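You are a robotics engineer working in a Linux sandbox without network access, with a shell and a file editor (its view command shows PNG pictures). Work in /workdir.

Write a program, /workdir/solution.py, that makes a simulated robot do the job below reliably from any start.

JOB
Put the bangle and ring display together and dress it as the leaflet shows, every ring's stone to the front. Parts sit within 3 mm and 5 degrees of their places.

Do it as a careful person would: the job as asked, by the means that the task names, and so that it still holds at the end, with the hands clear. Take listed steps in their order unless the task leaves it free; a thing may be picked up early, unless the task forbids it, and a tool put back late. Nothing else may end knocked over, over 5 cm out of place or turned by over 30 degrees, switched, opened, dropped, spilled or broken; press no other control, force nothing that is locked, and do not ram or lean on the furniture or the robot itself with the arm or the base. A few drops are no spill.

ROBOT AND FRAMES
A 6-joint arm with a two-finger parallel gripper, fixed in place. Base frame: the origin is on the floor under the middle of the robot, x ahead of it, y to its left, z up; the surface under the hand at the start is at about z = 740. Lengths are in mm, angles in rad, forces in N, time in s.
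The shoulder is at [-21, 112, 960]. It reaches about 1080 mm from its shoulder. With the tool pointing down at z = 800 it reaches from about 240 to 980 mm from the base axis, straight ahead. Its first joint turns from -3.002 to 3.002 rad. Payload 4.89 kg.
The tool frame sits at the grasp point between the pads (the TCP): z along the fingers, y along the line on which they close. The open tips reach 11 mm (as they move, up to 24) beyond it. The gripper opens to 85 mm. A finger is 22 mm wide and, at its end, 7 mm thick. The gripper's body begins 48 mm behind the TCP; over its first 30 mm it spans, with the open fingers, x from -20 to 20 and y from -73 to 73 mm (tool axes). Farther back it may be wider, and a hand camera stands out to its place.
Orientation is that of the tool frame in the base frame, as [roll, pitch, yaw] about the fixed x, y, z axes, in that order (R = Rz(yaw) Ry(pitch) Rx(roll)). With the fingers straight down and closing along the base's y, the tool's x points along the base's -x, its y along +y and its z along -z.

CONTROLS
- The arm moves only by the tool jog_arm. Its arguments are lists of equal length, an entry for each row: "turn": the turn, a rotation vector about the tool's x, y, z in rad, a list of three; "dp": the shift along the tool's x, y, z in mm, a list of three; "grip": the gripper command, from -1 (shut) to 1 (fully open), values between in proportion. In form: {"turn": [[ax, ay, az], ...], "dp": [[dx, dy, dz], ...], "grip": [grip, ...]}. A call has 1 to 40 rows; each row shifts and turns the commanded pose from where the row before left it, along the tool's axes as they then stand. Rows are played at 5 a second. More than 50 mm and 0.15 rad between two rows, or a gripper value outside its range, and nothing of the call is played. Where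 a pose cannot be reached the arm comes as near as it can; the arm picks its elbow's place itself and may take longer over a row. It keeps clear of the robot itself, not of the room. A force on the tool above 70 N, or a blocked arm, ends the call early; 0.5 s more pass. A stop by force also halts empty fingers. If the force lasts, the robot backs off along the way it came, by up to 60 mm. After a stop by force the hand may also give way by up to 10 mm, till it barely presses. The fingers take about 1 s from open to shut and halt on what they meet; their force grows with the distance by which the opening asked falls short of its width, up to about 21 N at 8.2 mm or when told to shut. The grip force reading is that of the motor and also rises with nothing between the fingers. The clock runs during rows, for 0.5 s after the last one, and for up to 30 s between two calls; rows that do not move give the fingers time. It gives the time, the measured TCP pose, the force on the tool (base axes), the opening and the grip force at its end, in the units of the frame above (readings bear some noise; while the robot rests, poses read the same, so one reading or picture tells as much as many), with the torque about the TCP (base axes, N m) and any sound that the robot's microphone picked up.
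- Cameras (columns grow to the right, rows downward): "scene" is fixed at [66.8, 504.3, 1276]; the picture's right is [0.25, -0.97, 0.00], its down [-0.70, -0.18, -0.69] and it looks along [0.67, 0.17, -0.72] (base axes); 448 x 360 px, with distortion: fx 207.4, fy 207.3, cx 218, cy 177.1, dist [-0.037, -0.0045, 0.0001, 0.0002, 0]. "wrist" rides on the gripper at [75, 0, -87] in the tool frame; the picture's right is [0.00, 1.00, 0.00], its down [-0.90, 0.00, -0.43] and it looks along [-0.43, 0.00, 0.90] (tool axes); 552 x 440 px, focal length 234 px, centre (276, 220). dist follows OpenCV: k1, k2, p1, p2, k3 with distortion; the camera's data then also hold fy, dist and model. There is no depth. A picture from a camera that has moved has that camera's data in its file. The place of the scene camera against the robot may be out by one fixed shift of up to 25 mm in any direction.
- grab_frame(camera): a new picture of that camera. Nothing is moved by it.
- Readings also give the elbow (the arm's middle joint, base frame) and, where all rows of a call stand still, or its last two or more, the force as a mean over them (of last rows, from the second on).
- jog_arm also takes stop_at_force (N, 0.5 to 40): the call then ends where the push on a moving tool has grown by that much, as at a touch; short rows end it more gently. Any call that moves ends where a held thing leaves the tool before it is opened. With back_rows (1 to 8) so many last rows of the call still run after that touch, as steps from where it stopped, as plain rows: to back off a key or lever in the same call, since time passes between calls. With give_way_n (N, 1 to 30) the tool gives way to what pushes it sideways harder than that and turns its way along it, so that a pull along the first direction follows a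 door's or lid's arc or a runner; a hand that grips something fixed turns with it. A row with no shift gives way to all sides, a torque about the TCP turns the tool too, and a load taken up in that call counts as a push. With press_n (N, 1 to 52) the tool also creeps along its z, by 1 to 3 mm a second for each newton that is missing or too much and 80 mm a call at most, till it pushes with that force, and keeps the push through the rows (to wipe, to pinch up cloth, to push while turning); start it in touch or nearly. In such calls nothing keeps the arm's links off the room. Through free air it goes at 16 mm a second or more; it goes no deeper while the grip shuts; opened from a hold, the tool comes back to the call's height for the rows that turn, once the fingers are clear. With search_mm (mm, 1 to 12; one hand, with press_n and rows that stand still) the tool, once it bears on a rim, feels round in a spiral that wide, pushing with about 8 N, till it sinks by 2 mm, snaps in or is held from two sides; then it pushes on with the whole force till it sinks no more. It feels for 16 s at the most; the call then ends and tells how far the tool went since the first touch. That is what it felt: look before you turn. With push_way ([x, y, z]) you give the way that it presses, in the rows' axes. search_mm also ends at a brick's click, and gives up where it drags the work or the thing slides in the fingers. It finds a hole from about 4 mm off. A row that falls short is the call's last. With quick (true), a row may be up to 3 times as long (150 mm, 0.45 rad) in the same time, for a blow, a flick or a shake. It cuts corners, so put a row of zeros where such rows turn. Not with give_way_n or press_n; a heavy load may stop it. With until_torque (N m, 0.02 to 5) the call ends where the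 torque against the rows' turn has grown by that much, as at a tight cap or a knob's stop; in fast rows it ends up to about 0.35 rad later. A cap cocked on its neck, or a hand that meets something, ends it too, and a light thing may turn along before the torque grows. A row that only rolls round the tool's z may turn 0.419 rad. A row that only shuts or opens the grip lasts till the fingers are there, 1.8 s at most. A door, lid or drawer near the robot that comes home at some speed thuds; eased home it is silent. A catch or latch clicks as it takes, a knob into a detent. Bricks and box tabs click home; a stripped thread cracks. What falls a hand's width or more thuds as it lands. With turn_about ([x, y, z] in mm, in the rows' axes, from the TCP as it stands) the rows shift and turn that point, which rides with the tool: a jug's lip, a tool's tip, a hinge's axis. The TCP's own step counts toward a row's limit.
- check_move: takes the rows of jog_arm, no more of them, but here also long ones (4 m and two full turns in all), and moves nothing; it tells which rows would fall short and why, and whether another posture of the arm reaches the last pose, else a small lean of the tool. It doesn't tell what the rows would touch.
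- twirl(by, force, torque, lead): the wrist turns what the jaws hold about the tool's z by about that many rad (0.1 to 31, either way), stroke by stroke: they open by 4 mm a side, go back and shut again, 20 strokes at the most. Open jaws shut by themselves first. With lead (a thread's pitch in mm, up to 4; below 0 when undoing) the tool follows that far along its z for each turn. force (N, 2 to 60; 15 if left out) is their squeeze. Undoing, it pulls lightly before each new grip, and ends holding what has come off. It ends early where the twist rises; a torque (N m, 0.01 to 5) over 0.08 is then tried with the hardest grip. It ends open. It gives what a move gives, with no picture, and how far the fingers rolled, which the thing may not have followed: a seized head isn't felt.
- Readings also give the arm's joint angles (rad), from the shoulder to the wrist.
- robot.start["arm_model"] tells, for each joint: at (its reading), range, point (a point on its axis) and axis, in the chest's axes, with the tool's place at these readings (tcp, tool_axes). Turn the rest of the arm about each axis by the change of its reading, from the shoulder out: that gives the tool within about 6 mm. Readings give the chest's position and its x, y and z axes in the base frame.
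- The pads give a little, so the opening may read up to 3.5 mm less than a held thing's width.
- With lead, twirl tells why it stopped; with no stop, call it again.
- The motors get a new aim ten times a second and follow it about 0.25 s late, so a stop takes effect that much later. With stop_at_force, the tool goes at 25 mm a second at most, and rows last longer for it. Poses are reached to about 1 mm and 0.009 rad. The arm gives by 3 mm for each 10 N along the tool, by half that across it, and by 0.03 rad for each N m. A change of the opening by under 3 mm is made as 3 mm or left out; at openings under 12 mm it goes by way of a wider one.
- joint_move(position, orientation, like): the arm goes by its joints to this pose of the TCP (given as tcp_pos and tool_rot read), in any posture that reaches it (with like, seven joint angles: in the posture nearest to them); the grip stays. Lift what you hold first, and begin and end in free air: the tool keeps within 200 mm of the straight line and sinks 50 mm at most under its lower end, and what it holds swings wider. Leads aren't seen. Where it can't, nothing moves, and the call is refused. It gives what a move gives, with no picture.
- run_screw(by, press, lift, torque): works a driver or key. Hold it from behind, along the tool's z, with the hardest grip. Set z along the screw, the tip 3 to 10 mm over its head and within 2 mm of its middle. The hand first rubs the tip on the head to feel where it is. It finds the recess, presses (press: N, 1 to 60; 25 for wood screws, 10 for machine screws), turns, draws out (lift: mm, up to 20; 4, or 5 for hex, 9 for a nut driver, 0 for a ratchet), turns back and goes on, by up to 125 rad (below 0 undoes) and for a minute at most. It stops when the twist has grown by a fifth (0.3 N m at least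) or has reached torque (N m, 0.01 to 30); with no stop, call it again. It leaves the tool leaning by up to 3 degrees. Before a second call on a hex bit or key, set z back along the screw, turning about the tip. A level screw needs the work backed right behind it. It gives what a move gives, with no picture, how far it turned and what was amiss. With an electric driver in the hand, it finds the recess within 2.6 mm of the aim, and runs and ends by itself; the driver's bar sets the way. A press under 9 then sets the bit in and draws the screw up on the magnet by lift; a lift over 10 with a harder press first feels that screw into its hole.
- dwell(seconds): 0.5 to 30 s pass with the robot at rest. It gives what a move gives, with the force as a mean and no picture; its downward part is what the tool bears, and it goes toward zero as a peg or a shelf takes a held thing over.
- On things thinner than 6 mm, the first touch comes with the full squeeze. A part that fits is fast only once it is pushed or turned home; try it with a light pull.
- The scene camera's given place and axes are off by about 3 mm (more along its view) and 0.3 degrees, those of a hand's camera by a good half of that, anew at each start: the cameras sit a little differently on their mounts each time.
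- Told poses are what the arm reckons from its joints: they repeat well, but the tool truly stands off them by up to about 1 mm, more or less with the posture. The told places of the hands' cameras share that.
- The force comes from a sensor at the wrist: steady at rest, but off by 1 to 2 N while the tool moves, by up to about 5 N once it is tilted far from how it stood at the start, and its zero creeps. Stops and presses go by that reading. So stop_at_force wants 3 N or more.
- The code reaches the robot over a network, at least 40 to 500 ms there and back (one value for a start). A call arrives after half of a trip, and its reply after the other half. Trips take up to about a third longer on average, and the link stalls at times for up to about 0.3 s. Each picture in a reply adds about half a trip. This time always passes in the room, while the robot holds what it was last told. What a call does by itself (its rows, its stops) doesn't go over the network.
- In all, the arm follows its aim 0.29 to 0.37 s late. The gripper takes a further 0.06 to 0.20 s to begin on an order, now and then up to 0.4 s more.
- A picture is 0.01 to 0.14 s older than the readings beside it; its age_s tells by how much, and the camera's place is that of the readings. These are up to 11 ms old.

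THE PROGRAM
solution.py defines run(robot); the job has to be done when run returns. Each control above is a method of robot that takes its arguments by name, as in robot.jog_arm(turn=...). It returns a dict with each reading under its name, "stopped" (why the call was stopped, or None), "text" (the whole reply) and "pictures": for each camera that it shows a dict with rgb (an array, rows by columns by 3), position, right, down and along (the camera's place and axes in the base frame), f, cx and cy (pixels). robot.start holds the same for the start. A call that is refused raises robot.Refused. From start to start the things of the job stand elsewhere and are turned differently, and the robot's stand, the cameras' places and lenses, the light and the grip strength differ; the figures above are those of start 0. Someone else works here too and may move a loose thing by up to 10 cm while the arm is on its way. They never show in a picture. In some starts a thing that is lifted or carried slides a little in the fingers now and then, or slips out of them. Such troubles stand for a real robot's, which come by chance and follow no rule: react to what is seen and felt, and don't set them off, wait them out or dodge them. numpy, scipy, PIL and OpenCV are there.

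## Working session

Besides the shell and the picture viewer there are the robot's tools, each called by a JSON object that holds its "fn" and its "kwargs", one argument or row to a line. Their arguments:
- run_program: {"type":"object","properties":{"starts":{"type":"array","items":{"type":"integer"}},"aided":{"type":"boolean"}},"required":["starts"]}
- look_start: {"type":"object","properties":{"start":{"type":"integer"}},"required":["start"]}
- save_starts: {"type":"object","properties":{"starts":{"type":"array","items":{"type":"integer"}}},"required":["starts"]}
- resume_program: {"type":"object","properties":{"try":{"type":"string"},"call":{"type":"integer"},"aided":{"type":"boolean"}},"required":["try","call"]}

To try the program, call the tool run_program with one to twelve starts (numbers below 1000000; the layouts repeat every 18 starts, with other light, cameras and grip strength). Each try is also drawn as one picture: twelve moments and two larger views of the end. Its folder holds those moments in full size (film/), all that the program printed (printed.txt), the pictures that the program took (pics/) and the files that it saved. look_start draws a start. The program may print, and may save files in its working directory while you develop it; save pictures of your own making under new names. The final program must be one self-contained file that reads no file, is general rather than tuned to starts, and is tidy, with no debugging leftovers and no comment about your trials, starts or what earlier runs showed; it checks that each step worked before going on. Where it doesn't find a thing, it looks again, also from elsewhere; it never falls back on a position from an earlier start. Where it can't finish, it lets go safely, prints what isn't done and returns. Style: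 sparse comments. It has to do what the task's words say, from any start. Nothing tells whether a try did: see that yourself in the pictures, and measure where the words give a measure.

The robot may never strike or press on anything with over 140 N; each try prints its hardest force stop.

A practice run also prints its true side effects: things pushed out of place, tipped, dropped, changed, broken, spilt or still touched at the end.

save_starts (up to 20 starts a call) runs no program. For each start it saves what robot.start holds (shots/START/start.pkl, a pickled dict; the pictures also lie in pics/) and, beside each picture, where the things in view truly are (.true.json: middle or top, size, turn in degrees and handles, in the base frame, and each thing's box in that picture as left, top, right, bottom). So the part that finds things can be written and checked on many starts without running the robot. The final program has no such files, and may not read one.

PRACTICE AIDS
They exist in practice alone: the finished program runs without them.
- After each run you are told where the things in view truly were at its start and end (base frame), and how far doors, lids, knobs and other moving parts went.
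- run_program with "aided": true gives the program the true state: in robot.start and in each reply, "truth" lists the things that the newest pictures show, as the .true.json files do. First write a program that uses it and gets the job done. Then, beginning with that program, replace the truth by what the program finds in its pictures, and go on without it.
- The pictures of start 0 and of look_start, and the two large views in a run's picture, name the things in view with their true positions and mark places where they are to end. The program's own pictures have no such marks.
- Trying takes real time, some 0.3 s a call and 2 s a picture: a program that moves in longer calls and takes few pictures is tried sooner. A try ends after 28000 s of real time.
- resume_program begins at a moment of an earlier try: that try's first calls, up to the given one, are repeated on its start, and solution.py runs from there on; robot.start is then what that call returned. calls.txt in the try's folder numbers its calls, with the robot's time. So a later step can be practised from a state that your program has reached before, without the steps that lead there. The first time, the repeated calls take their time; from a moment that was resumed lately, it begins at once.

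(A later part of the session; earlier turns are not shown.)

```bash
cd /workdir && cat src/f_plan.py
```

```text
# ---------------------------------------------------------------- grasps and plans

DOWN = spin(X, 180)


class Grasp:
    """A hold on a part; a positive tilt leans the hand back so that its camera is uppermost."""

    def __init__(self, contact, tilt, span, depth, side=0.0, merit=0.0, slack=12.0):
        self.at = contact @ DOWN @ spin(Y, tilt) @ shift(side, 0, depth - tip(span))
        self.span, self.opening, self.merit = span, min(span + slack, 85.0), merit
        self.shut = self.at

    def like(self, at):
        grasp = copy.copy(self)
        grasp.at = at
        return grasp


def low(height, tilt):
    """Depth and side offset that bring the pads' lowest corner this far below the contact."""
    s, c = abs(np.sin(np.radians(tilt))), np.cos(np.radians(tilt))
    edge = 11.0 if abs(tilt) < 12 else min(11.0, height / (s + c) * (1.4 if abs(tilt) < 30 else 1.0))
    return (height - edge * s) / c, np.sign(tilt) * (11 - edge)


@lru_cache(None)
def grasps(kind, variant, use):
    """The holds for fitting a part, or for merely moving it."""
    here = np.eye(4)
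    if kind == 'post':
        found = [Grasp(shift(z=z), t - 90, 28, *low(12, t), -((t - 45) / 8) ** 2 - abs(z) / 30)
                 for t in (45, 36, 52, 25) for z in (0, 20, -20)]
        if use == 'move':
            found += [Grasp(spin(Y, 90), t, 28, *low(12, t), 1) for t in (0, 20)]
            # Rolled for more reach; the post turns square to the pads as they shut.
            for roll in (9, -9, 16, -16, 23, -23):
                grasp = Grasp(spin(Y, 90), 0, 28, 11 - abs(roll) / 3, 0, -abs(roll) / 4, 13)
                found.append(grasp.like(spin(Z, roll) @ grasp.at))
        return found
    if kind == 'bar':
        found = [Grasp(here, t, BLOCK, *low(16, t), -abs(t) / 10) for t in (0, 15, -15, 28)]
        if use == 'move':
            found += [Grasp(shift(x) @ spin(X, roll), t, 2 * BAR_RADIUS, depth, 0, -1 - abs(roll) / 20 - t / 20, 9)
                      for x in (-42, 42) for t in (0, 15, 28)
                      for roll, depth in ((18, 7 - t / 8), (-18, 7 - t / 8), (28, 4 - t / 8), (-28, 4 - t / 8))]
        return found
    if kind == 'bangle':
        if use == 'fit':
            return [Grasp(here, 90 + t, 2 * BANGLE_RADIUS, 12, 0, -abs(t) / 8) for t in (0, 15, -15)]
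        tilts = (45, 50, 40) if use == 'hang' else (0, 20, 45)
        return [Grasp(here, t, 2 * BANGLE_RADIUS, *low(6, t), -abs(t - tilts[0]) / 10) for t in tilts]
    if kind == 'cone':
        tilts = (28, 36, 44, 51, 58, -45) + ((20,) if variant != 'tall' else ())
        found = [Grasp(shift(z=9), t, 2 * CONE_RADIUS, *low(7.2, t), -abs(t - 28) / 10) for t in tilts]
        if use == 'move':
            found += [Grasp(shift(z=9), t, 2 * CONE_RADIUS, 8, 0, -4)
                      for t in (75, 90, 105, 120, 135, 150, -60, -75, -90, -105, -120, -135)]
        return found
    if kind == 'ring':
        holds = list(itertools.product((-90, 90), (0, 10, -10, 22, -22), (0, 18, -18)))
        if use == 'move':
            # With the hand leaning away from the stone, the pads clear it however they are skewed.
            holds += [(yaw, t, skew) for yaw, side in ((-90, 1), (90, -1)) for t in (35 * side, 48 * side)
                      for skew in (0, 20, -20, 40, -40)]
            holds += [(yaw, t, 0) for yaw, side in ((-90, -1), (90, 1)) for t in (35 * side, 48 * side)]
        found = [Grasp(spin(Z, yaw + skew), t, 2 * RING_RADIUS, *low(3.3, t), -abs(t) / 6 - abs(skew) / 6 - (yaw > 0), 9)
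                 for yaw, t, skew in holds]
        # In a tight spot any hold will do, even one across the stone.
        for yaw, t in itertools.product(range(0, 360, 15), (0, 8, 16, 26, 38, 50, -10, -22, -38)) if use == 'move' else ():
            stone = max(0, 19 * abs(np.cos(np.radians(yaw))) + 3 - RING_RADIUS - 3 * abs(np.cos(np.radians(yaw))))
            contact = spin(Z, yaw) @ shift(0, -np.sign(np.cos(np.radians(yaw))) * stone / 2)
            found.append(Grasp(contact, t, 2 * RING_RADIUS + stone / 2, *low(3.3, t), -20, 8 + stone / 2))
        return found
    return []


class Planner:
    """Chooses holds and postures that keep clear of everything."""

    def __init__(self, arm, room):
        self.arm, self.room, self.links = arm, room, arm.links

    def comfort(self, *poses):
        """Merit of poses taken in one go: within easy reach, over known ground and near the present posture."""
        postures = [self.links.inverse(T) for T in poses]
        if not all(self.room.allows(q, 0.02) and q[2] > 0.12 for q in postures) or np.ptp(np.array(postures)[:, 5]) > 1.5:
            return None
        strays = [self.room.stray(np.array([T[:3, 3] - 240 * T[:3, 2], apply(T, (80, 0, -97))])) for T in poses]
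        return -max(10 * max(0.6 - q[2], 0) + 8 * max(abs(q[5]) - 2.7, 0) + 8 * max(abs(np.cos(q[4])) - 0.75, 0)
                    + 20 * max(0.2 - self.links.mast_room(q), 0) + stray / 12 + 0.25 * abs(q[5] - self.arm.q[5])
                    for q, stray in zip(postures, strays))

    def stance(self, part, grasp, poses, ways=(), base=(), best=-30.0):
        """The best of these part poses for the hand to hold it in, as (merit, pose), or None.

        The hand must be free to leave backwards, and to come by each of the shifts in ways.
        """
        things = self.room.solids((part, *base))
        under = [s for p in base for s in p.solids()]
        rated = []
        for P in poses:
            T = P @ grasp.at
            if T[2, 2] < -0.25:
                ease = self.comfort(T, T @ shift(z=-60), *(pose(w) @ T for w in ways))
                if ease is not None:
                    rated.append((ease, P, T))
        found = None
        for ease, P, T in sorted(rated, key=lambda r: -r[0]):
            if ease + 12 <= best:
                break
            gap = 12.0
            for W, width in ((T, grasp.opening), (T, grasp.span), (T @ shift(z=-30), grasp.opening),
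                             (T @ shift(z=-60), grasp.opening), *((pose(w) @ T, grasp.span) for w in ways)):
                clear, table = self.room.gap(W, width, things)
                if table < 0.6 or under and self.room.gap(W, width, under)[0] < 0.6:
                    clear = -99.0
                gap = min(gap, clear)
                if gap < 0.5 or ease + self.worth(gap) <= best:
                    break
            else:
                best = ease + self.worth(gap)
                found = best, P
        return found

    @staticmethod
    def worth(gap):
        return 12 - (12 - gap) ** 2 / 12

    def transfer(self, part, use, goals, ways, base, start=None, off=25 * Z):
        """The best grasp to take a part off and to one of the goals, as (merit, grasp, pose now, pose then)."""
        turns = symmetries(part.kind)
        now = [(part.T if start is None else start) @ S for S in turns]
        rests_on = [p for p in self.room.parts if p is not part and p.T is not None and p.kind in ('board', 'bar', 'cone')
                    and (p.mounted or p.kind == 'board') and distance(p.solids(), apply(now[0], part.skin)).min() < 4]
        best = None
        for grasp in sorted(grasps(part.kind, part.variant, use), key=lambda g: -g.merit):
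            floor = -30.0 if best is None else best[0] - grasp.merit - 12
            pick = self.stance(part, grasp, now, [off], rests_on, floor)
            if pick is None:
                continue
            floor = -30.0 if best is None else best[0] - grasp.merit - pick[0]
            place = self.stance(part, grasp.like(grasp.shut), [G @ S for G in goals for S in turns], ways, base, floor)
            if place is not None:
                best = pick[0] + place[0] + grasp.merit, grasp, pick[1], place[1]
        return best

    def slide(self, part, goal, rise):
        """Like transfer, for a bangle that is lifted by rise and shifted along the bar without being turned."""
        way, turns = (goal - part.T)[:3, 3], symmetries(part.kind)
        ways = [rise * Z, way / 2 + rise * Z, way + rise * Z, way]
        plans = [(found[0] + grasp.merit, grasp, found[1]) for grasp in grasps(part.kind, part.variant, 'fit')
                 for found in [self.stance(part, grasp, [part.T @ S for S in turns], ways)] if found]
        if not plans:
            return None
        merit, grasp, now = max(plans, key=lambda plan: plan[0])
        return merit, grasp, now, most_like(now, goal, part.kind)

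    def stroke(self, part, point, yaw, roll, lean):
        """A drag towards yaw by shut fingers set on a point of the part: the room for it, and its three tool poses."""
        things, points = self.room.solids((part,)), apply(part.T, part.skin) + 4 * Z
        way, T = apply(spin(Z, yaw), X), nudge(np.array([0, 0, 0, *lean, 0])) @ spin(Z, roll) @ DOWN
        tips = apply(T, SHUT_TIPS)
        T = pose(point - (*tips[tips[:, 2] < tips[:, 2].min() + 2].mean(0)[:2], tips[:, 2].min())) @ T
        above = shift(z=6) @ T @ shift(z=-30)
        if T[2, 2] > -0.4 or self.comfort(above, T) is None:
            return -99.0, None
        gap, poses = self.room.gap(T, 0, things)[0] + 3, None
        if gap > -3:
            gap = min(gap, *(self.room.gap(S, 0, things)[0] + 3 for S in (above, shift(z=6) @ T)), self.room.gap(T, 0, [])[1])
        for length in range(10, 21 if on_edge(part) else 81, 10) if gap > 0 else ():
            end, jam = pose(way * length) @ T, 9 if on_edge(part) else distance(things, points + way * length).min()
            ahead = min(self.room.gap(end, 0, things)[0], jam) + 3
            if ahead < 0 or self.comfort(end) is None:
                return (gap, poses) if poses else (min(ahead, 0), None)
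            poses = above, T, end
        return gap, poses

    def best_stroke(self, part, point, worth):
        """Searches at random, and then round the best finds, for a drag; worth(shift) rates where it takes the part."""
        random, rated = np.random.default_rng(), []
        trials = random.uniform((0, 0, -60, -60), (360, 360, 60, 60), (600, 4))
        for spread in (20, 14, 10, 6, 4, 0):
            for trial in trials:
                gap, poses = self.stroke(part, point, *trial[:2], trial[2:])
                merit = gap - 500 if poses is None else min(gap, 8) + self.comfort(poses[1]) + worth((poses[2] - poses[1])[:3, 3])
                rated.append((merit - np.linalg.norm(trial[2:]) / 20, trial, poses))
            rated.sort(key=lambda found: -found[0])
            trials = [trial + random.normal(0, spread, 4) * (4, 1, 0.6, 0.6) for _, trial, _ in rated[:16] for _ in range(7)]
        log(' shove', part, rated[0][0], rated[0][1], rated[0][2] and (rated[0][2][2] - rated[0][2][1])[:3, 3])
        return rated[0][2]

    def viewpoint(self, points, span, load, ignore, shunned, yaws=range(0, 360, 20), tilts=(25, 10, 40, 52)):
        """A tool pose whose camera has the points in plain view from span away, unlike the shunned poses."""
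        target = (points.min(0) + points.max(0)) / 2
        sight = apply(self.arm.mount, (0, -0.15 * span, span))
        solids, screens = self.room.solids(), self.room.solids(ignore)
        rated = []
        for yaw, (rank, tilt) in itertools.product(yaws, enumerate(tilts)):
            T = pose(target) @ spin(Z, yaw) @ DOWN @ spin(Y, tilt) @ pose(-sight)
            ease = self.comfort(T)
            if ease is not None:
                like = sum(np.exp(-(np.linalg.norm(rotvec(inv(S) @ T)) / 1.2) ** 2) for S in shunned)
                rated.append((ease - 0.9 * rank - 12 * like, T))
        best, found = -60.0, None
        points = points[::max(len(points) // 16, 1)]
        for ease, T in sorted(rated, key=lambda r: -r[0]):
            if ease <= best:
                break
            gap = min(self.room.gap(T, self.arm.width, solids, load))
            if gap > 10 and (load is None or apply(T, load)[:, 2].min() > TABLE + 40):
                eye = apply(T, self.arm.mount[:3, 3])
                rays = points[:, None] + (eye - points)[:, None] * np.linspace(0.04, 0.9, 40)[:, None]
                hidden = (distance(screens, rays.reshape(-1, 3), 1.0).reshape(len(points), -1).min(1) < 0).mean()
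                merit = ease - 15 * hidden - max(25 - gap, 0) / 4
                if merit > best:
                    best, found = merit, T
        return found
```

```bash
cd /workdir && cat src/g_eyes.py
```

```text
# ---------------------------------------------------------------- looking

# How freely a fit may move a part that sits on the stand, in the board's axes.
PLAY = {'post': (2, 2, 6, 2, 2, 2), 'bar': (2, 2, 6, 2, 2, 2), 'cone': (2, 2, 6, 3, 3, 0),
        'bangle': (8, 0.5, 0.5, 0, 4, 4), 'ring': (0.5, 0.5, 3, 3, 3, 20)}
ASKEW = (8, 8, 8, 10, 10, 10)
PLAY_FROM_ABOVE = dict(PLAY, ring=(2, 2, 0.2, 0.5, 0.5, 20))


class NotFound(Trouble):
    """A part is nowhere to be seen."""


class Eyes:
    """Takes the arm to where it can see, and keeps the room's model true."""

    def __init__(self, robot):
        self.robot = robot
        self.arm = Arm(robot)
        self.room = Room(self.arm.links)
        self.planner = Planner(self.arm, self.room)
        self.grey = table_grey([robot.start['pictures']['wrist']])
        self.fix = np.eye(4)
        self.held = self.hold = self.grasp = self.front = self.chart = self.bare = None
        self.done = []
        self.leaflet, self.board, self.post, self.bar = (Part(kind) for kind in ('leaflet', 'board', 'post', 'bar'))
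        self.bangles = {c: Part('bangle', c) for step in BANGLE_STEPS for c in step}
        self.cones = [Part('cone', size, pin=pin) for pin, size in enumerate(CONE_ROW)]
        self.rings = {c: Part('ring', c, pin=pin) for pin, c in enumerate(RING_ROW)}
        self.kit = [self.post, self.bar, *self.bangles.values(), *self.cones, *self.rings.values()]
        self.room.parts = [self.leaflet, self.board] + self.kit

    def go(self, T):
        """Takes the hand, and what it holds, round everything to the pose T."""
        goal = self.arm.links.inverse(T, 0.0)
        load = None if self.held is None else apply(self.hold, self.held.skin)
        for _ in range(6):
            path = self.room.allows(goal) and Route(self.room, self.arm.q, goal, self.arm.width, load).find()
            if not path:
                if goal is not None:
                    self.room.bar(goal, self.arm.q)
                break
            refused = self.arm.refused(path)
            if refused is None:
                stopped = self.arm.run_path(path, T)
                if not stopped:
                    return
                if 'left the tool' not in stopped:
                    refused = self.arm.q
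                    self.arm.retrace()
                    self.room.bar(refused, self.arm.q)
                raise Trouble(f'the arm was stopped: {stopped}')
            log('BARRED', refused)
            self.room.bar(refused, self.arm.q)
        raise Trouble('there is no free way for the arm')

    def rise(self):
        height = TABLE + 330 - self.arm.T[2, 3]
        if height > 5:
            self.go(self.arm.links.forward(self.room.raised(self.arm.q, height)))

    def load(self):
        return [] if self.held is None else self.held.solids(self.arm.T @ self.hold)

    def develop(self, picture, tool, width):
        view = View(picture, self.grey, tool, width)
        view.camera = view.told @ self.fix
        return view

    def look(self, T=None):
        if T is not None:
            self.go(T)
        return self.develop(self.robot.grab_frame(camera='wrist')['pictures']['wrist'], self.arm.T, self.arm.width)

    def views_of(self, points, span, count, ignore=(), unlike=(), **options):
        """Pictures of the points from count different sides, and unlike the given ones."""
        views = []
        load = None if self.held is None else apply(self.hold, self.held.skin)
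        for _ in range(count):
            for longer in (1.0, 1.25, 1.6, 2.2):
                T = self.planner.viewpoint(points, span * longer, load, ignore, [v.tool for v in (*unlike, *views)], **options)
                if T is not None:
                    views.append(self.look(T).masking(self.load()))
                    break
        return views

    def overhead(self, point, yaws):
        """Pictures from high over a point, or as near to it as the arm goes."""
        base, views = self.arm.links.base, []
        out = (point - base) * (1, 1, 0)
        for yaw in yaws:
            for radius in np.clip(np.linalg.norm(out), 480, 720) - np.array([0, 60, -60, 120]):
                T = flat(*(base + radius * unit(out))[:2], heading(out) + 180 + yaw, 360) @ DOWN
                if self.planner.comfort(T) is not None and min(self.room.gap(T, 85, self.room.solids())) > 15:
                    views.append(self.look(T).masking(self.load()))
                    break
        return views

    # The board, and the stand that grows on it.

    def find_board(self):
        """Finds the board and the leaflet; returns the pictures taken for it."""
        start, board = self.robot.start['pictures'], self.board
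        first = self.develop(start['wrist'], self.arm.T, self.arm.width)
        views = [View(start['scene'], table_grey([start['scene']])), first]
        ahead = self.arm.T[:3, 3] - self.arm.links.base
        self.arm.line(shift(z=max(TABLE + 360 - self.arm.T[2, 3], 0)) @ self.arm.T)
        for swing in (0, 35, -35, 70, -70):
            spots = Chart(views, self.arm.links.base * (1, 1, 0), 1050, 7).spots(board.shape, flat(0, 0, 0), 180, 1)
            if spots and spots[0][0] > 0.3:
                above = self.overhead(spots[0][1][:3, 3], (-135, -45, 45, 135))
                self.grey = table_grey([v.picture for v in above])
                above = [self.develop(v.picture, v.tool, v.width) for v in above]
                T = refine(board.shape, spots[0][1], above, radii=(10, 7, 4, 3, 2))
                if support(board.shape, T, above, slack=2.5)[0] > 0.6:
                    board.T = T
                    self.leaflet.T = find_leaflet(above + [self.develop(first.picture, first.tool, first.width)])
                    return above
            views += self.overhead(self.arm.links.base + apply(spin(Z, swing), ahead), (0, 120))
        raise Trouble('the board was not found')

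    def calibrate(self, views):
        """Finds the camera's true aim from the board and its true place from the pads, and then the board's front."""
        board, others = self.board, self.room.solids((self.board,))

        def there(x):
            return board.T @ nudge(np.array([x[0], x[1], 0, 0, 0, x[2]]))

        x = solve(lambda x: [(v, board.shape, inv(v.told @ nudge(x[3:])) @ there(x)) for v in views],
                  (10, 10, 10, 2.5, 2.5, 2.5, 0.25, 0.25, 0.25), (5, 3, 2, 2), others)
        self.fix, T = nudge(x[3:]), there(x)
        steady = View(dict(views[0].picture, rgb=np.percentile([v.rgb for v in views], 75, axis=0)), self.grey)
        move = solve(lambda move: [(steady, OPEN_PADS, inv(self.arm.mount @ pose(move) @ self.fix))], (2, 2, 2), (5, 3, 2, 2))
        log('calibrate', x, move)
        if np.linalg.norm(move) < 3:
            self.fix = pose(move) @ self.fix
        for view in views:
            view.camera = view.told @ self.fix

        def pins(T):
            tops = np.array([(x, PIN_Y, BOARD_TOP + PIN_HEIGHT - 1) for x in PIN_X if x])
            around = tops[:, None] + circle(9, 0, 8)
            return sum((np.abs(sample(v.rgb, v.project(apply(T, tops)))
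                               - np.median(sample(v.rgb, v.project(apply(T, around))), axis=1)).sum(1)
                        * sample(v.open, v.project(apply(T, tops)))).sum() for v in views)

        board.T = max((T, T @ spin(Z, 180)), key=pins)

    def stand(self, without=None):
        """The board and the parts plugged into it."""
        return [self.board] + [p for p in (self.post, self.bar, *self.cones) if p.mounted and p is not without]

    def joined(self, parts):
        """The parts as one shape in the board's frame."""
        return [moved(s, inv(self.board.T) @ p.T) for p in parts for s in p.shape]

    def move_stand(self, T):
        """Moves the model of the board, and of all that it bears, to the pose T."""
        D = T @ inv(self.board.T)
        for part in [self.board] + [p for p in self.kit if p.mounted]:
            part.T = D @ part.T

    def track(self, D, share):
        """Lets the model follow, by this share, a shift of the stand that one view has shown."""
        T = blend(self.board.T, D @ self.board.T, share)
        self.move_stand(flat(*T[:2, 3], heading(T[:3, 0])))

    def align(self, view, point, parts, needed):
        """How the view shows these parts of the stand shifted near a point; None if they are not surely there."""
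        solids, others = self.joined(parts), self.room.solids(parts) + self.load()
        # Under an uneven load the bar leans a little.
        spread = (2, 2, 1, 0.2, 0.2, 0.3) if self.board in parts else (4, 3, 2, 0.2, 1.2, 0.6)
        T = refine(solids, self.board.T, [view], spread, pose(point, self.board.T[:3, :3]), (8, 6, 4, 3, 2), others)
        D, share = T @ inv(self.board.T), anchored(solids, T, [view], others)
        log(' align', round(share, 2), apply(D, point) - point, np.degrees(rotvec(D))[2:])
        limit = 8 if point[2] > TABLE + BOARD_TOP + POST_BODY else 5
        return D if share >= needed and np.linalg.norm(apply(D, point) - point) <= limit else None

    def measure_stand(self, without=None):
        """Measures afresh where the stand is, from high up; tells whether it had moved."""
        board, before = self.board, self.board.T
        shapes = self.joined(self.stand(without)), board.shape
        riders = [board] + [p for p in self.kit if p.mounted]

        def fit(guesses, views):
            others = self.room.solids(riders)
            fits = [(anchored(solids, T, views, others, 1.8), T) for solids in shapes for guess in guesses
                    for T in [refine(solids, guess, views, radii=(10, 7, 4, 3, 2), others=others)]]
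            share, T = max(fits, key=lambda found: found[0])
            log(' stand', np.round([f[0] for f in fits], 2), (T - board.T)[:2, 3], np.degrees(rotvec(T @ inv(board.T)))[2:])
            if share >= 0.5:
                self.move_stand(T)
            return share >= 0.5

        for yaws in ((-45, 135), (45, -135), (0, 180)):
            self.rise()
            views = self.overhead(board.T[:3, 3], yaws)
            spots = Chart(views, board.T[:3, 3], 400, 5).spots(board.shape, flat(0, 0, 0), 180, 2)
            if fit([board.T] + [T if T[:3, 0] @ board.T[:3, 0] > 0 else T @ spin(Z, 180) for _, T in spots], views):
                if near(board, before, 5):
                    self.move_stand(blend(before, board.T, 0.35))
                    return False
                corners = apply(board.T, board.shape[0].corners)
                if fit([board.T], views + self.views_of(corners, 300, 2, riders, tilts=(10, 25, 0, -10))):
                    return True
        raise Trouble('the board was not found again')

    # The parts.

    @staticmethod
    def lose(part, last):
        part.T, part.mounted, part.last = None, False, last[:3, 3]

    def rate(self, part, guess, views, spread=ON_TABLE, frame=None, radii=(7, 5, 3, 2, 2)):
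        """Fits a part near the guess; returns how well the views bear it out, and its pose."""
        others = self.room.solids((part,))
        T = refine(part.shape, guess, views, spread, frame, radii, others)
        if part.kind in ('bangle', 'cone'):
            T = T @ spin(Z, heading(T[:3, :3].T @ guess[:3, 0]))
        share, count = support(part.shape, T, views, others)
        return share * count / (count + 8), T

    def best_fit(self, part, guesses, views, play):
        """The best fit from the most promising of the guesses, as (share, pose)."""
        others = self.room.solids((part,))
        guesses = sorted(guesses, key=lambda T: -support(part.shape, T, views, others, 2.5)[0])[:3]
        return max((self.rate(part, T, views, play, pose(T[:3, 3], self.board.T[:3, :3])) for T in guesses),
                   key=lambda fit: fit[0])

    def sight(self, part, views, needed=0.4, plays=PLAY):
        """Fits a part to close views of the place where it is thought to be; tells whether it is there."""
        guesses = [part.T]
        if part.kind == 'ring':
            band = part.T
            if not part.mounted:
                bands = [refine(part.shape[:1], pose(p) @ band, views, (30, 30, 0, 0, 0, 0)) for p in (0 * Z, *circle(3.5, 0, 5))]
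                band = max(bands, key=lambda T: support(part.shape[:1], T, views)[0])
            guesses = [band @ spin(Z, yaw) for yaw in range(0, 360, 15)]
        elif part.kind == 'bangle' and part.mounted:
            guesses = [pose(x * self.board.T[:3, 0]) @ part.T for x in range(-15, 16, 3)]
        share, T = self.best_fit(part, guesses, views, plays[part.kind] if part.mounted else ON_TABLE)
        log(' sight', part, round(share, 2), (T - part.T)[:3, 3], np.degrees(rotvec(T @ inv(part.T))))
        if share > needed:
            part.T = T
        return share > needed

    def table_chart(self, views, centre, half, cell):
        return Chart(views, centre, half, cell, self.room.solids()[1:], [self.front] + self.room.walls)

    def board_chart(self, views):
        sides = [self.board.T @ spin(Z, yaw) @ shift(self.board.shape[0].half[yaw // 90 % 2]) for yaw in range(0, 360, 90)]
        return Chart(views, apply(self.board.T, BOARD_TOP * Z), 240, 2.5, self.room.solids((self.board,))[1:], sides)

    def candidates(self, part, chart, count, fallen=False):
        """Places in the chart where a part like this may lie, best first, as (merit, pose)."""
        known, found = self.room.solids((part,)), []
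        twins = [p.T for p in self.kit if p.kind == part.kind and p is not part and p.T is not None]
        for rest, yaws in resting(part.kind, part.variant) + (resting(part.kind, part.variant, True) if fallen else []):
            for score, T in chart.spots(part.shape, shift(z=chart.centre[2]) @ rest, yaws, count):
                if distance(known, apply(T, part.skin)).min() > -4:
                    near = nearest_views(chart.views, T[:3, 3], 5)
                    share, T = self.rate(part, T, near, radii=(4, 3, 2, 2))
                    if all(apart(T, twin) > 18 for twin in twins):
                        found.append((share + score - misfit(part, T, near), T))
        found.sort(key=lambda place: np.linalg.norm(place[1][:3, 3] - chart.centre) / 1500 - place[0])
        log(' candidates', part, [(round(float(m), 2), T[:2, 3].round()) for m, T in found])
        return found

    def perches(self, part):
        """The places on the stand where a part may have come to rest."""
        if part.kind == 'bangle':
            places = [on_bar(x) for x in range(-126, 127, 4) if abs(x) > 28 and self.bar.mounted]
        elif part.kind == 'ring':
            places = [on_cone(c.pin) @ spin(Z, yaw) for c in self.cones if c.mounted for yaw in range(0, 360, 20)]
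        else:
            places = [home(part)] if part is not self.bar or self.post.mounted else []
        return [self.board.T @ T for T in places]

    def confirm(self, part, T, mounted=False):
        """Takes a close look at a likely place; tells whether the part is there."""
        part.T, part.mounted = T, mounted
        points = apply(T, part.skin)
        span = 150 + 0.5 * np.linalg.norm(np.ptp(points, axis=0))
        tilts = (-20, -10, 0, 52) if part.kind == 'cone' else (0, -8, 38, 46, 10, 25, 52)
        views = self.views_of(points, span, 1, (part,), tilts=tilts)
        if not self.sight(part, views, 0.54 if part.kind == 'ring' else 0.48) or misfit(part, part.T, views) > 0.2:
            part.T, part.mounted = None, False
        return part.T is not None

    def examine(self, part, point):
        """Looks from three sides at a place where the part may lean on something; tells whether it is there."""
        size, others = np.linalg.norm(np.ptp(part.skin, axis=0)), self.room.solids((part,))
        views = self.views_of(point + circle(size / 3, 0, 6), 150 + 0.6 * size, 3, (part,))
        if len(views) > 1:
            share, T = self.best_fit(part, filling(part, views, point, others), views, ASKEW)
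            level = 0.42 if part.T is None else self.rate(part, part.T, views)[0]
            log(' examine', part, round(share, 2), round(level, 2), T[:3, 3], T[2, :3], round(distance(others, apply(T, part.skin)).min(), 1))
            if share > level + 0.08 and distance(others, apply(T, part.skin)).min() > -5 and misfit(part, T, views) < 0.2:
                rolls = range(0, 360, 90) if part is self.bar else (0,)
                part.T = max((T @ spin(X, roll) for roll in rolls), key=lambda T: T[2, 2])
        return part.T is not None

    def sweeps(self, centre):
        """Pictures of ever more of the table, each lot with the middle and half width of what it shows."""
        yield self.views_of(centre[None], 300, 2, self.kit), centre, 260
        yield self.views_of(centre[None], 380, 2, self.kit, tilts=(40, 52, 25)), centre, 400
        middle = self.board.T[:3, 3]
        yield self.views_of(middle[None] + 90 * Z, 300, 3, self.kit, tilts=(25, 10, 40)), middle, 300
        for point in sorted(middle + circle(330, 0, 7), key=lambda p: np.linalg.norm(p - centre)):
            if self.room.stray([point]) < 150:
                yield self.views_of(point[None], 340, 2, self.kit), point, 330

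    def find(self, part):
        """Looks for a part: round where it was last seen, on the stand, and then all over the table."""
        log('FIND', part, part.last)
        tried, examined = [], []
        centre = self.board.T[:3, 3] if part.last is None else np.array([*part.last[:2], TABLE])
        for views, centre, half in self.sweeps(centre):
            charts = self.table_chart(views, centre, half, 2.5), self.board_chart(views)
            likely = [(merit - 0.25, T, False) for chart in charts
                      for merit, T in self.candidates(part, chart, 4, True) if merit > 0.5]
            if views and self.perches(part):
                share, T = self.best_fit(part, self.perches(part), views, PLAY[part.kind])
                likely += [(share, T, True)] if share > 0.35 else []
            for _, T, mounted in sorted(likely, key=lambda place: -place[0])[:3]:
                if sum(apart(T, other) < 12 for other in tried) < 2:
                    tried.append(T)
                    if self.confirm(part, T, mounted):
                        points = apply(part.T, part.skin)
                        if not mounted and distance(self.room.solids((part,)), points + 4 * Z).min() < 3:
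                            self.examine(part, points.mean(0))
                        return
            rest, yaws = resting(part.kind, part.variant)[0]
            patches = [spot for chart in charts for spot in chart.spots(part.shape, shift(z=chart.centre[2]) @ rest, yaws, 2)]
            log(' patches', [(round(score, 2), T[:3, 3].round()) for score, T in patches])
            for score, T in sorted(patches, key=lambda spot: -spot[0])[:2]:
                if score > 0.12 and all(apart(T, other) > 30 for other in examined):
                    examined.append(T)
                    if self.examine(part, T[:3, 3] + 10 * Z):
                        return
        raise NotFound(f'the {part} was not found')

    def recount(self):
        """Looks again at each loose part, in case one has been taken for another or has moved, and finds what is missing."""
        for part in self.kit:
            if part.T is not None and not part.mounted:
                part.last = part.T[:3, 3]
                self.confirm(part, part.T)
        self.find_missing()

    def find_missing(self):
        for part in self.kit:
            if part.T is None:
                with suppress(NotFound):
                    self.find(part)

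    def search(self, views):
        """Looks for all parts in the views, large ones first; returns the likely places of each."""
        centre, places = self.board.T[:3, 3], {}
        for part in self.kit:
            part.T = None
        for parts in (self.kit[:-len(self.rings)], self.rings.values()):
            chart = self.table_chart(views, centre, 620, 3)
            for part in parts:
                places[part] = [place for place in self.candidates(part, chart, 8 if part.kind == 'cone' else 5) if place[0] > 0.4]
                if places[part] and places[part][0][0] > 0.7:
                    part.T = places[part][0][1]
        self.room.mark_ground()
        self.room.walls = find_walls(views, self.room.solids()[1:], centre, self.front, self.arm.links.base) or self.room.walls
        return places

    def survey(self):
        """Finds the table, the board, the leaflet and as many of the parts as can be seen."""
        views, board, base = self.find_board(), self.board, self.arm.links.base
        self.front = find_front([view.masking(self.room.solids()[1:]) for view in views], board.T[:3, 3], base)
        for side in (self.front[:3, 1], -self.front[:3, 1]):
            point = board.T[:3, 3] + 180 * side
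            views += self.overhead(point, [heading(side) - heading(point - base)])
        self.search(views)
        views += self.views_of(apply(board.T, board.shape[0].corners), 270, 4, (board,), tilts=(10, 25, 0, -10))
        self.calibrate(views)
        for kinds in (('post', 'bar', 'cone'), ('bangle', 'ring')):
            seen = [p.T[:3, 3] for p in self.kit if p.kind in kinds and p.T is not None]
            if seen:
                views += self.views_of(np.median(seen, axis=0)[None], 340, 3, self.kit)
        for part, places in self.search(views).items():
            if part.kind == 'ring' or part.T is None:
                any(self.confirm(part, T) for _, T in places)
        self.find_missing()
        self.room.mark_ground()
        solids = [s for p in self.kit if p.T is not None for s in p.solids()]
        self.chart = Chart(views, board.T[:3, 3], 620, 5, solids, [self.front] + self.room.walls)
        self.bare = self.chart.bare(solids)
```

```bash
cd /workdir && cat src/h_hands.py
```

```text
# ---------------------------------------------------------------- handling

# How freely a part that slides may turn between the pads, about the tool's axes.
IN_HAND = {'post': (0, 4, 0), 'bar': (0, 4, 0), 'cone': (0.3, 5, 0.3), 'ring': (0.5, 3, 10)}


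class NoPlan(Trouble):
    """No grasp serves both ends of a move."""


class Hands(Eyes):
    """Picks things up and sets them down, looking before and after."""

    def settle(self, T, force=14):
        """A short straight move that ends if it meets anything."""
        stopped = self.arm.line(T, step=5, rest=2, stop_at_force=force)
        if stopped:
            raise Trouble(f'the hand was stopped: {stopped}')

    def fits(self, T):
        """Whether the hand has room at the tool pose T."""
        things, table = self.room.gap(T, self.arm.width, self.room.solids())
        return things > -2 and table > -1

    def holding(self):
        return self.held is not None and abs(self.arm.width - self.grasp.span) < 5

    def feel_hold(self, view, fresh=False):
        """Checks that the part is still held, and how; after a fresh grip small corrections count as well."""
        part, arm = self.held, self.arm
        if not self.holding():
            raise Trouble(f'the {part} is not in the fingers')
        now, pads = arm.T @ self.hold, arm.T @ shift(z=tip(self.grasp.span) - 8)
        others = self.room.solids()
        expected = support(part.shape, now, [view], others)[1]

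        def fit(guess, ways):
            T = self.rate(part, guess, [view], np.array(ways), pads)[1]
            share, count = support(part.shape, T, [view], others)
            sunk = distance(others, apply(T, part.skin)).min() < -3
            return (not sunk) * share * count / max(count, expected, 12), T

        # One view tells depth badly, so a part counts as slid or tilted only if it then fits clearly better.
        across = np.cross(Y, unit((apply(self.hold, part.skin.mean(0)) - arm.mount[:3, 3]) * (1, 0, 1)))
        steady = [(0, 0.6, 0, 0, 0, 0), (*across, 0, 0, 0)]
        if part.kind == 'ring':
            steady.append((0, 0, 0, *10 * self.hold[:3, 2]))
        fits = [fit(now, steady)]
        if part.kind == 'bangle':
            fits += [fit(pose(pads[:3, :3] @ across * step) @ now, steady) for step in (-6, 6)]
        else:
            free = np.diag((3, 0.6, 3, *IN_HAND[part.kind]))
            fits.append(fit(now, free))
            if max(share for share, _ in fits) < 0.6:
                slides = [pads @ shift(x, 0, z) @ spin(Y, turn) @ inv(pads) @ now
                          for x, z, turn in itertools.product(range(-15, 16, 5), range(-25, 21, 5), range(-24, 25, 12))]
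                slides.sort(key=lambda T: -support(part.shape, T, [view], others, 2.5)[0])
                fits.append(max((fit(T, free) for T in slides[:4]), key=lambda found: found[0]))
        best = int(np.argmax([max(fits[0][0], 0.45)] + [share - cost for (share, _), cost in zip(fits[1:], (0.2, 0.25))]))
        share, T = fits[best]
        log(' hold', part, 'w', arm.width, best, np.round([f[0] for f in fits], 2), (inv(pads) @ T @ inv(now) @ pads)[:3, 3], np.degrees(rotvec(inv(pads) @ T @ inv(now) @ pads)))
        if share > 0.45:
            slid = best or apart(now, T) > 2.5 or np.degrees(np.linalg.norm(rotvec(inv(now) @ T))) > 7
            self.hold = inv(arm.T) @ blend(now, T, 1.0 if slid else 0.5 * fresh)

    def approach(self, part, grasp):
        """Brings the open hand before the part, looking twice; tells whether the part lies as planned."""
        arm, planned = self.arm, part.T
        if grasp.opening < arm.width - 2:
            arm.jaws(grasp.opening)
        self.go(planned @ grasp.at @ shift(z=-60))
        if grasp.opening >= arm.width - 2:
            arm.jaws(grasp.opening)
        for back in (60, 30):
            if back == 30:
                self.settle(part.T @ grasp.at @ shift(z=-back))
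            seen = self.sight(part, [self.look()], plays=PLAY_FROM_ABOVE)
            if not (seen and near(part, planned, 5)):
                arm.line(planned @ grasp.at @ shift(z=-60))
                if not seen:
                    self.lose(part, planned)
                    raise Trouble(f'the {part} is not where it was')
                return False
        return True

    def pick(self, part, planning):
        """Takes hold of the part as planning() proposes, and returns the goal that goes with that grasp."""
        arm = self.arm
        for _ in range(4):
            plan = planning()
            if plan is None:
                raise NoPlan(f'no grasp suits the {part}')
            _, grasp, part.T, goal = plan
            log('pick', part, round(plan[0], 1), 'tilt', round(angle((part.T @ grasp.at)[:3, 2], -Z)), round(angle((goal @ grasp.at)[:3, 2], -Z)))
            if self.approach(part, grasp):
                break
        else:
            raise Trouble(f'the {part} does not stay where it is seen')
        T = part.T @ grasp.at
        self.settle(T @ shift(z=-30))
        if arm.line(T, stop_at_force=10) and apart(arm.T, T) > 2.5:
            arm.line(T @ shift(z=-60))
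            self.lose(part, part.T)
            raise Trouble(f'the hand met something on its way to the {part}')
        log('  at', (inv(T) @ arm.T)[:3, 3], arm.force)
        arm.jaws(0)
        if arm.width > grasp.span + 1:
            arm.jaws(0)
        log('  shut', arm.width, arm.reply.get('grip_force'), arm.force)
        # The pads centre the part between them and square it to their faces.
        off = inv(arm.T) @ T
        self.hold = shift(off[0, 3], 0, off[2, 3]) @ spin(Y, np.degrees(rotvec(off)[1])) @ inv(grasp.shut)
        self.held, self.grasp = part, grasp
        self.lose(part, part.T)
        if not self.holding():
            raise Trouble(f'the fingers missed the {part}')
        return goal

    def lift(self, height=25.0):
        self.settle(shift(z=height) @ self.arm.aim, 30)
        self.feel_hold(self.look(), fresh=True)

    def release(self, mounted):
        """Lets go, draws the hand back as far as there is room, and checks that the part has stayed behind."""
        part, arm = self.held, self.arm
        things = self.room.solids()
        part.T, part.mounted, self.held = arm.T @ self.hold, mounted, None
        # Flat faces can cling to the pads, so these parts get all the opening there is room for.
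        wide = range(85, int(self.grasp.opening), -5) if part.kind in ('post', 'bar') else ()
        arm.jaws(next((w for w in wide if min(self.room.gap(arm.aim, w, things)) > 2), self.grasp.opening))
        least = min(self.room.gap(arm.aim, arm.width, things)[0], 2) - 3
        steps = [arm.aim @ shift(z=-back) for back in (0, 2, 6, 12, 20, 30, 42, 54, 60, 60)]
        arm.follow(list(itertools.takewhile(lambda T: self.room.gap(T, arm.width, things)[0] > least, steps)))
        if apart(part.T, arm.T @ self.hold) > 25:
            view, opening = self.look(), arm.width
            along, behind = (self.rate(part, T, [view], (3, 3, 3, 3, 3, 3))[0] for T in (arm.T @ self.hold, part.T))
            log(' released', round(along, 2), round(behind, 2))
            if along > max(behind + 0.1, 0.45):
                arm.jaws(0)
                if abs(arm.width - self.grasp.span) < 5:
                    self.held = part
                    self.lose(part, part.T)
                    raise Trouble(f'the {part} came away with the hand')
                arm.jaws(opening)

    def free_spots(self, part, fallen=False):
        """Resting poses on bare table within the kit's ground, handiest first."""
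        rest, yaws = resting(part.kind, part.variant, fallen)[-1]
        things, base = self.room.solids((part,)), self.arm.links.base
        now = self.arm.T[:3, 3] if part.T is None else part.T[:3, 3]
        spots = []
        for x, y in self.chart.xy[::6, ::6].reshape(-1, 2):
            for yaw in range(0, max(yaws, 1), 45):
                T = flat(x, y, yaw) @ rest
                P = apply(T, part.skin[::7])
                if sample(self.bare, self.chart.cells(P)).min() > 25 and self.room.on_ground(P):
                    room, reach = distance(things, P).min(), np.linalg.norm((T[:3, 3] - base)[:2])
                    if room > 22:
                        spots.append((abs(reach - 620) + 0.4 * np.linalg.norm(T[:3, 3] - now) - 5 * room, T))
        return [T for _, T in sorted(spots, key=lambda spot: spot[0])]

    def set_down(self, goal):
        part, arm = self.held, self.arm
        self.feel_hold(self.look(shift(z=30) @ goal @ inv(self.hold)))
        T = goal @ inv(self.hold)
        if not self.fits(T):
            raise Trouble(f'the {part} has slid in the fingers')
        arm.line(shift(z=6) @ T, step=5, stop_at_force=8)
        arm.line(shift(z=-3) @ T, step=3, stop_at_force=4)
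        self.release(False)
        part.T = pose((part.T - goal)[:3, 3] * (1, 1, 0)) @ goal

    def put_aside(self):
        """Sets the held part down where the present hold allows, or failing that lets go just above the table."""
        part, grasp = self.held, self.grasp.like(inv(self.hold))
        spots = self.free_spots(part)[:48]
        for drop, i in itertools.product((0, 6, 15, 30), range(0, len(spots), 6)):
            poses = [shift(z=drop) @ T @ S for T in spots[i:i + 6] for S in symmetries(part.kind)]
            found = self.planner.stance(part, grasp, poses, [30 * Z])
            if found is not None:
                self.set_down(found[1])
                if drop:
                    self.lose(part, part.T)
                return
        raise Trouble(f'there is no place to put the {part} down')

    def relocate(self, part, spots):
        there = self.pick(part, lambda: self.planner.transfer(part, 'move', spots, [30 * Z], []))
        self.lift()
        self.set_down(there)

    def drag(self, part):
        """With shut fingers on its top, draws a part that no grasp suits towards open ground, or a ring on its edge over."""
        arm, things, points = self.arm, self.room.solids((part,)), apply(part.T, part.skin)
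        rises, top = np.arange(15, 130, 15.0), points[points[:, 2] > points[:, 2].max() - 1.5]

        def headroom(point):
            return (distance(things, point + rises[:, None] * Z, 120) - 0.8 * rises).min()

        def worth(way):
            if on_edge(part):
                return 2 * abs(way @ part.T[:3, 2])
            outward = np.linalg.norm(point + way - apply(self.board.T, 15 * Y)) * (point[2] > TABLE + BOARD_TOP + 5)
            bare = min(sample(self.bare, self.chart.cells(points + way)).min(), 15)
            return 0.3 * headroom(point + way) + 0.6 * outward + bare + min(np.linalg.norm(way), 40) / 10

        point = max(top, key=headroom) if part.kind == 'bangle' else top.mean(0)
        stroke = self.planner.best_stroke(part, point, worth)
        if stroke:
            above, start, end = stroke
            arm.jaws(0)
            self.go(above)
            self.settle(shift(z=6) @ start)
            arm.line(shift(z=-5) @ start, step=1.5, stop_at_force=4)
            arm.line(shift(z=-1.2) @ arm.aim)
            arm.line(pose((end - start)[:3, 3]) @ arm.aim, step=5, stop_at_force=15)
            arm.line(shift(z=7) @ arm.aim)

    def right(self, part):
        """Lays a ring flat; stands a cone on its foot, or on the foot's edge to right itself, or else lays it handier."""
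        if part.kind == 'ring':
            return self.drag(part)
        upright, edge = self.free_spots(part)[:8], shift(CONE_RADIUS) @ spin(Y, 22) @ shift(-CONE_RADIUS)
        tipped = [T @ spin(Z, yaw) @ edge for T in upright[:3] for yaw in range(0, 360, 45)]
        for spots in (upright, tipped, self.free_spots(part, True)[:16]):
            with suppress(NoPlan):
                return self.relocate(part, spots)
        self.drag(part)

    def take(self, part, use, goal, way, base):
        """Picks the part up for a goal on the board, by way of a handier place if need be; returns the goal."""
        def planning(start=None):
            return self.planner.transfer(part, use, [self.board.T @ goal], [self.board.T[:3, :3] @ way], base, start)

        def merit(start=None):
            plan = planning(start)
            return -60.0 if plan is None else plan[0]

        direct = merit()
        if direct < (0 if part.mounted else 14):
            rated = ((merit(T), T) for T in self.free_spots(part)[:80])
            better = list(itertools.islice((spot for spot in rated if spot[0] > direct + 6), 24))
            top = max((gain for gain, _ in better), default=0)
            log(' take', part, round(direct, 1), len(better), round(top, 1))
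            with suppress(NoPlan):
                self.relocate(part, [T for gain, T in better if gain > top - 2.5][:12])
        return inv(self.board.T) @ self.pick(part, planning)

    def aim_at(self, goal, needed):
        """Looks at the held part and the stand; returns the tool pose for the goal, or None if the stand has moved."""
        view = self.look()
        self.feel_hold(view)
        place = self.board.T @ goal
        D = self.align(view, place[:3, 3], self.stand(), needed)
        if D is None:
            return None
        # One view is about as exact as the model, so the two are averaged unless they clearly differ.
        trust = 0.5 + 0.4 * ramp(np.linalg.norm((D @ place - place)[:2, 3]), 1.5, 3.5)
        if self.held.kind != 'bangle':
            self.track(D, 0.7 * trust)
        return blend(place, D @ place, trust) @ inv(self.hold)

    def carry(self, goal, way):
        """Brings the held part to a shift of way from its goal on the board; returns the goal's tool pose."""
        needed = 0.4 if self.held.kind in ('bangle', 'post') else 0.55
        for _ in range(5):
            planned = self.board.T @ goal @ inv(self.hold)
            if not self.fits(planned):
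                raise Trouble(f'the {self.held} cannot be fitted as it is held')
            self.go(pose(self.board.T[:3, :3] @ way) @ planned)
            T = self.aim_at(goal, needed)
            if T is None:
                self.measure_stand()
                needed = max(needed - 0.3, 0)
            elif apart(T, planned) < 6 and self.fits(T):
                return T
        raise Trouble(f'the {self.held} cannot be lined up')

    def plug(self, T, lead, force, search):
        """Lowers the held part onto its tenon or pin, lead deep, to the tool pose T; tells whether it went home."""
        arm = self.arm

        def push(force):
            arm.line(shift(z=-force / 3 - 3) @ T, step=3, stop_at_force=force)
            log('  push', force, (arm.T - T)[:3, 3], arm.force)
            return (arm.T - T)[2, 3]

        self.settle(shift(z=lead + 5) @ T)
        if push(6) > lead / 2 and self.holding():
            arm.follow([arm.aim] * 2, press_n=12, search_mm=search, push_way=(arm.aim[:3, :3].T @ -Z).tolist())
            log('  search', arm.reply['stopped'], (arm.T - T)[:3, 3], arm.force)
        T = pose((arm.T - T)[:3, 3] * (1, 1, 0)) @ T
        seated = self.holding() and (arm.T - T)[2, 3] < lead - 4 and push(force) < 3
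        arm.line(arm.T)
        return seated

    def free_hand(self):
        """After a mishap: draws the hand clear, and puts down what it still holds."""
        part, arm = self.held, self.arm
        if part is None:
            return
        arm.jaws(0)
        if not self.holding():
            self.release(False)
            self.lose(part, part.T)
            return
        x, y, z = (inv(self.board.T @ home(self.bar)) @ arm.T @ self.hold)[:3, 3]
        if part.kind == 'bangle' and abs(x) < BAR_HALF + 12 and np.hypot(y, z) < 16:
            if abs(x) < BAR_HALF - 8:
                return self.release(True)
            self.settle(pose(self.board.T[:3, 0] * np.sign(x) * 30) @ arm.aim)
        else:
            load = apply(arm.T @ self.hold, part.skin)
            height = next((h for h in range(0, 70, 10) if distance(self.room.solids(), load + h * Z).min() > 9), 30)
            self.settle(shift(z=height) @ arm.aim, 30)
        self.feel_hold(self.look())
        self.put_aside()
```

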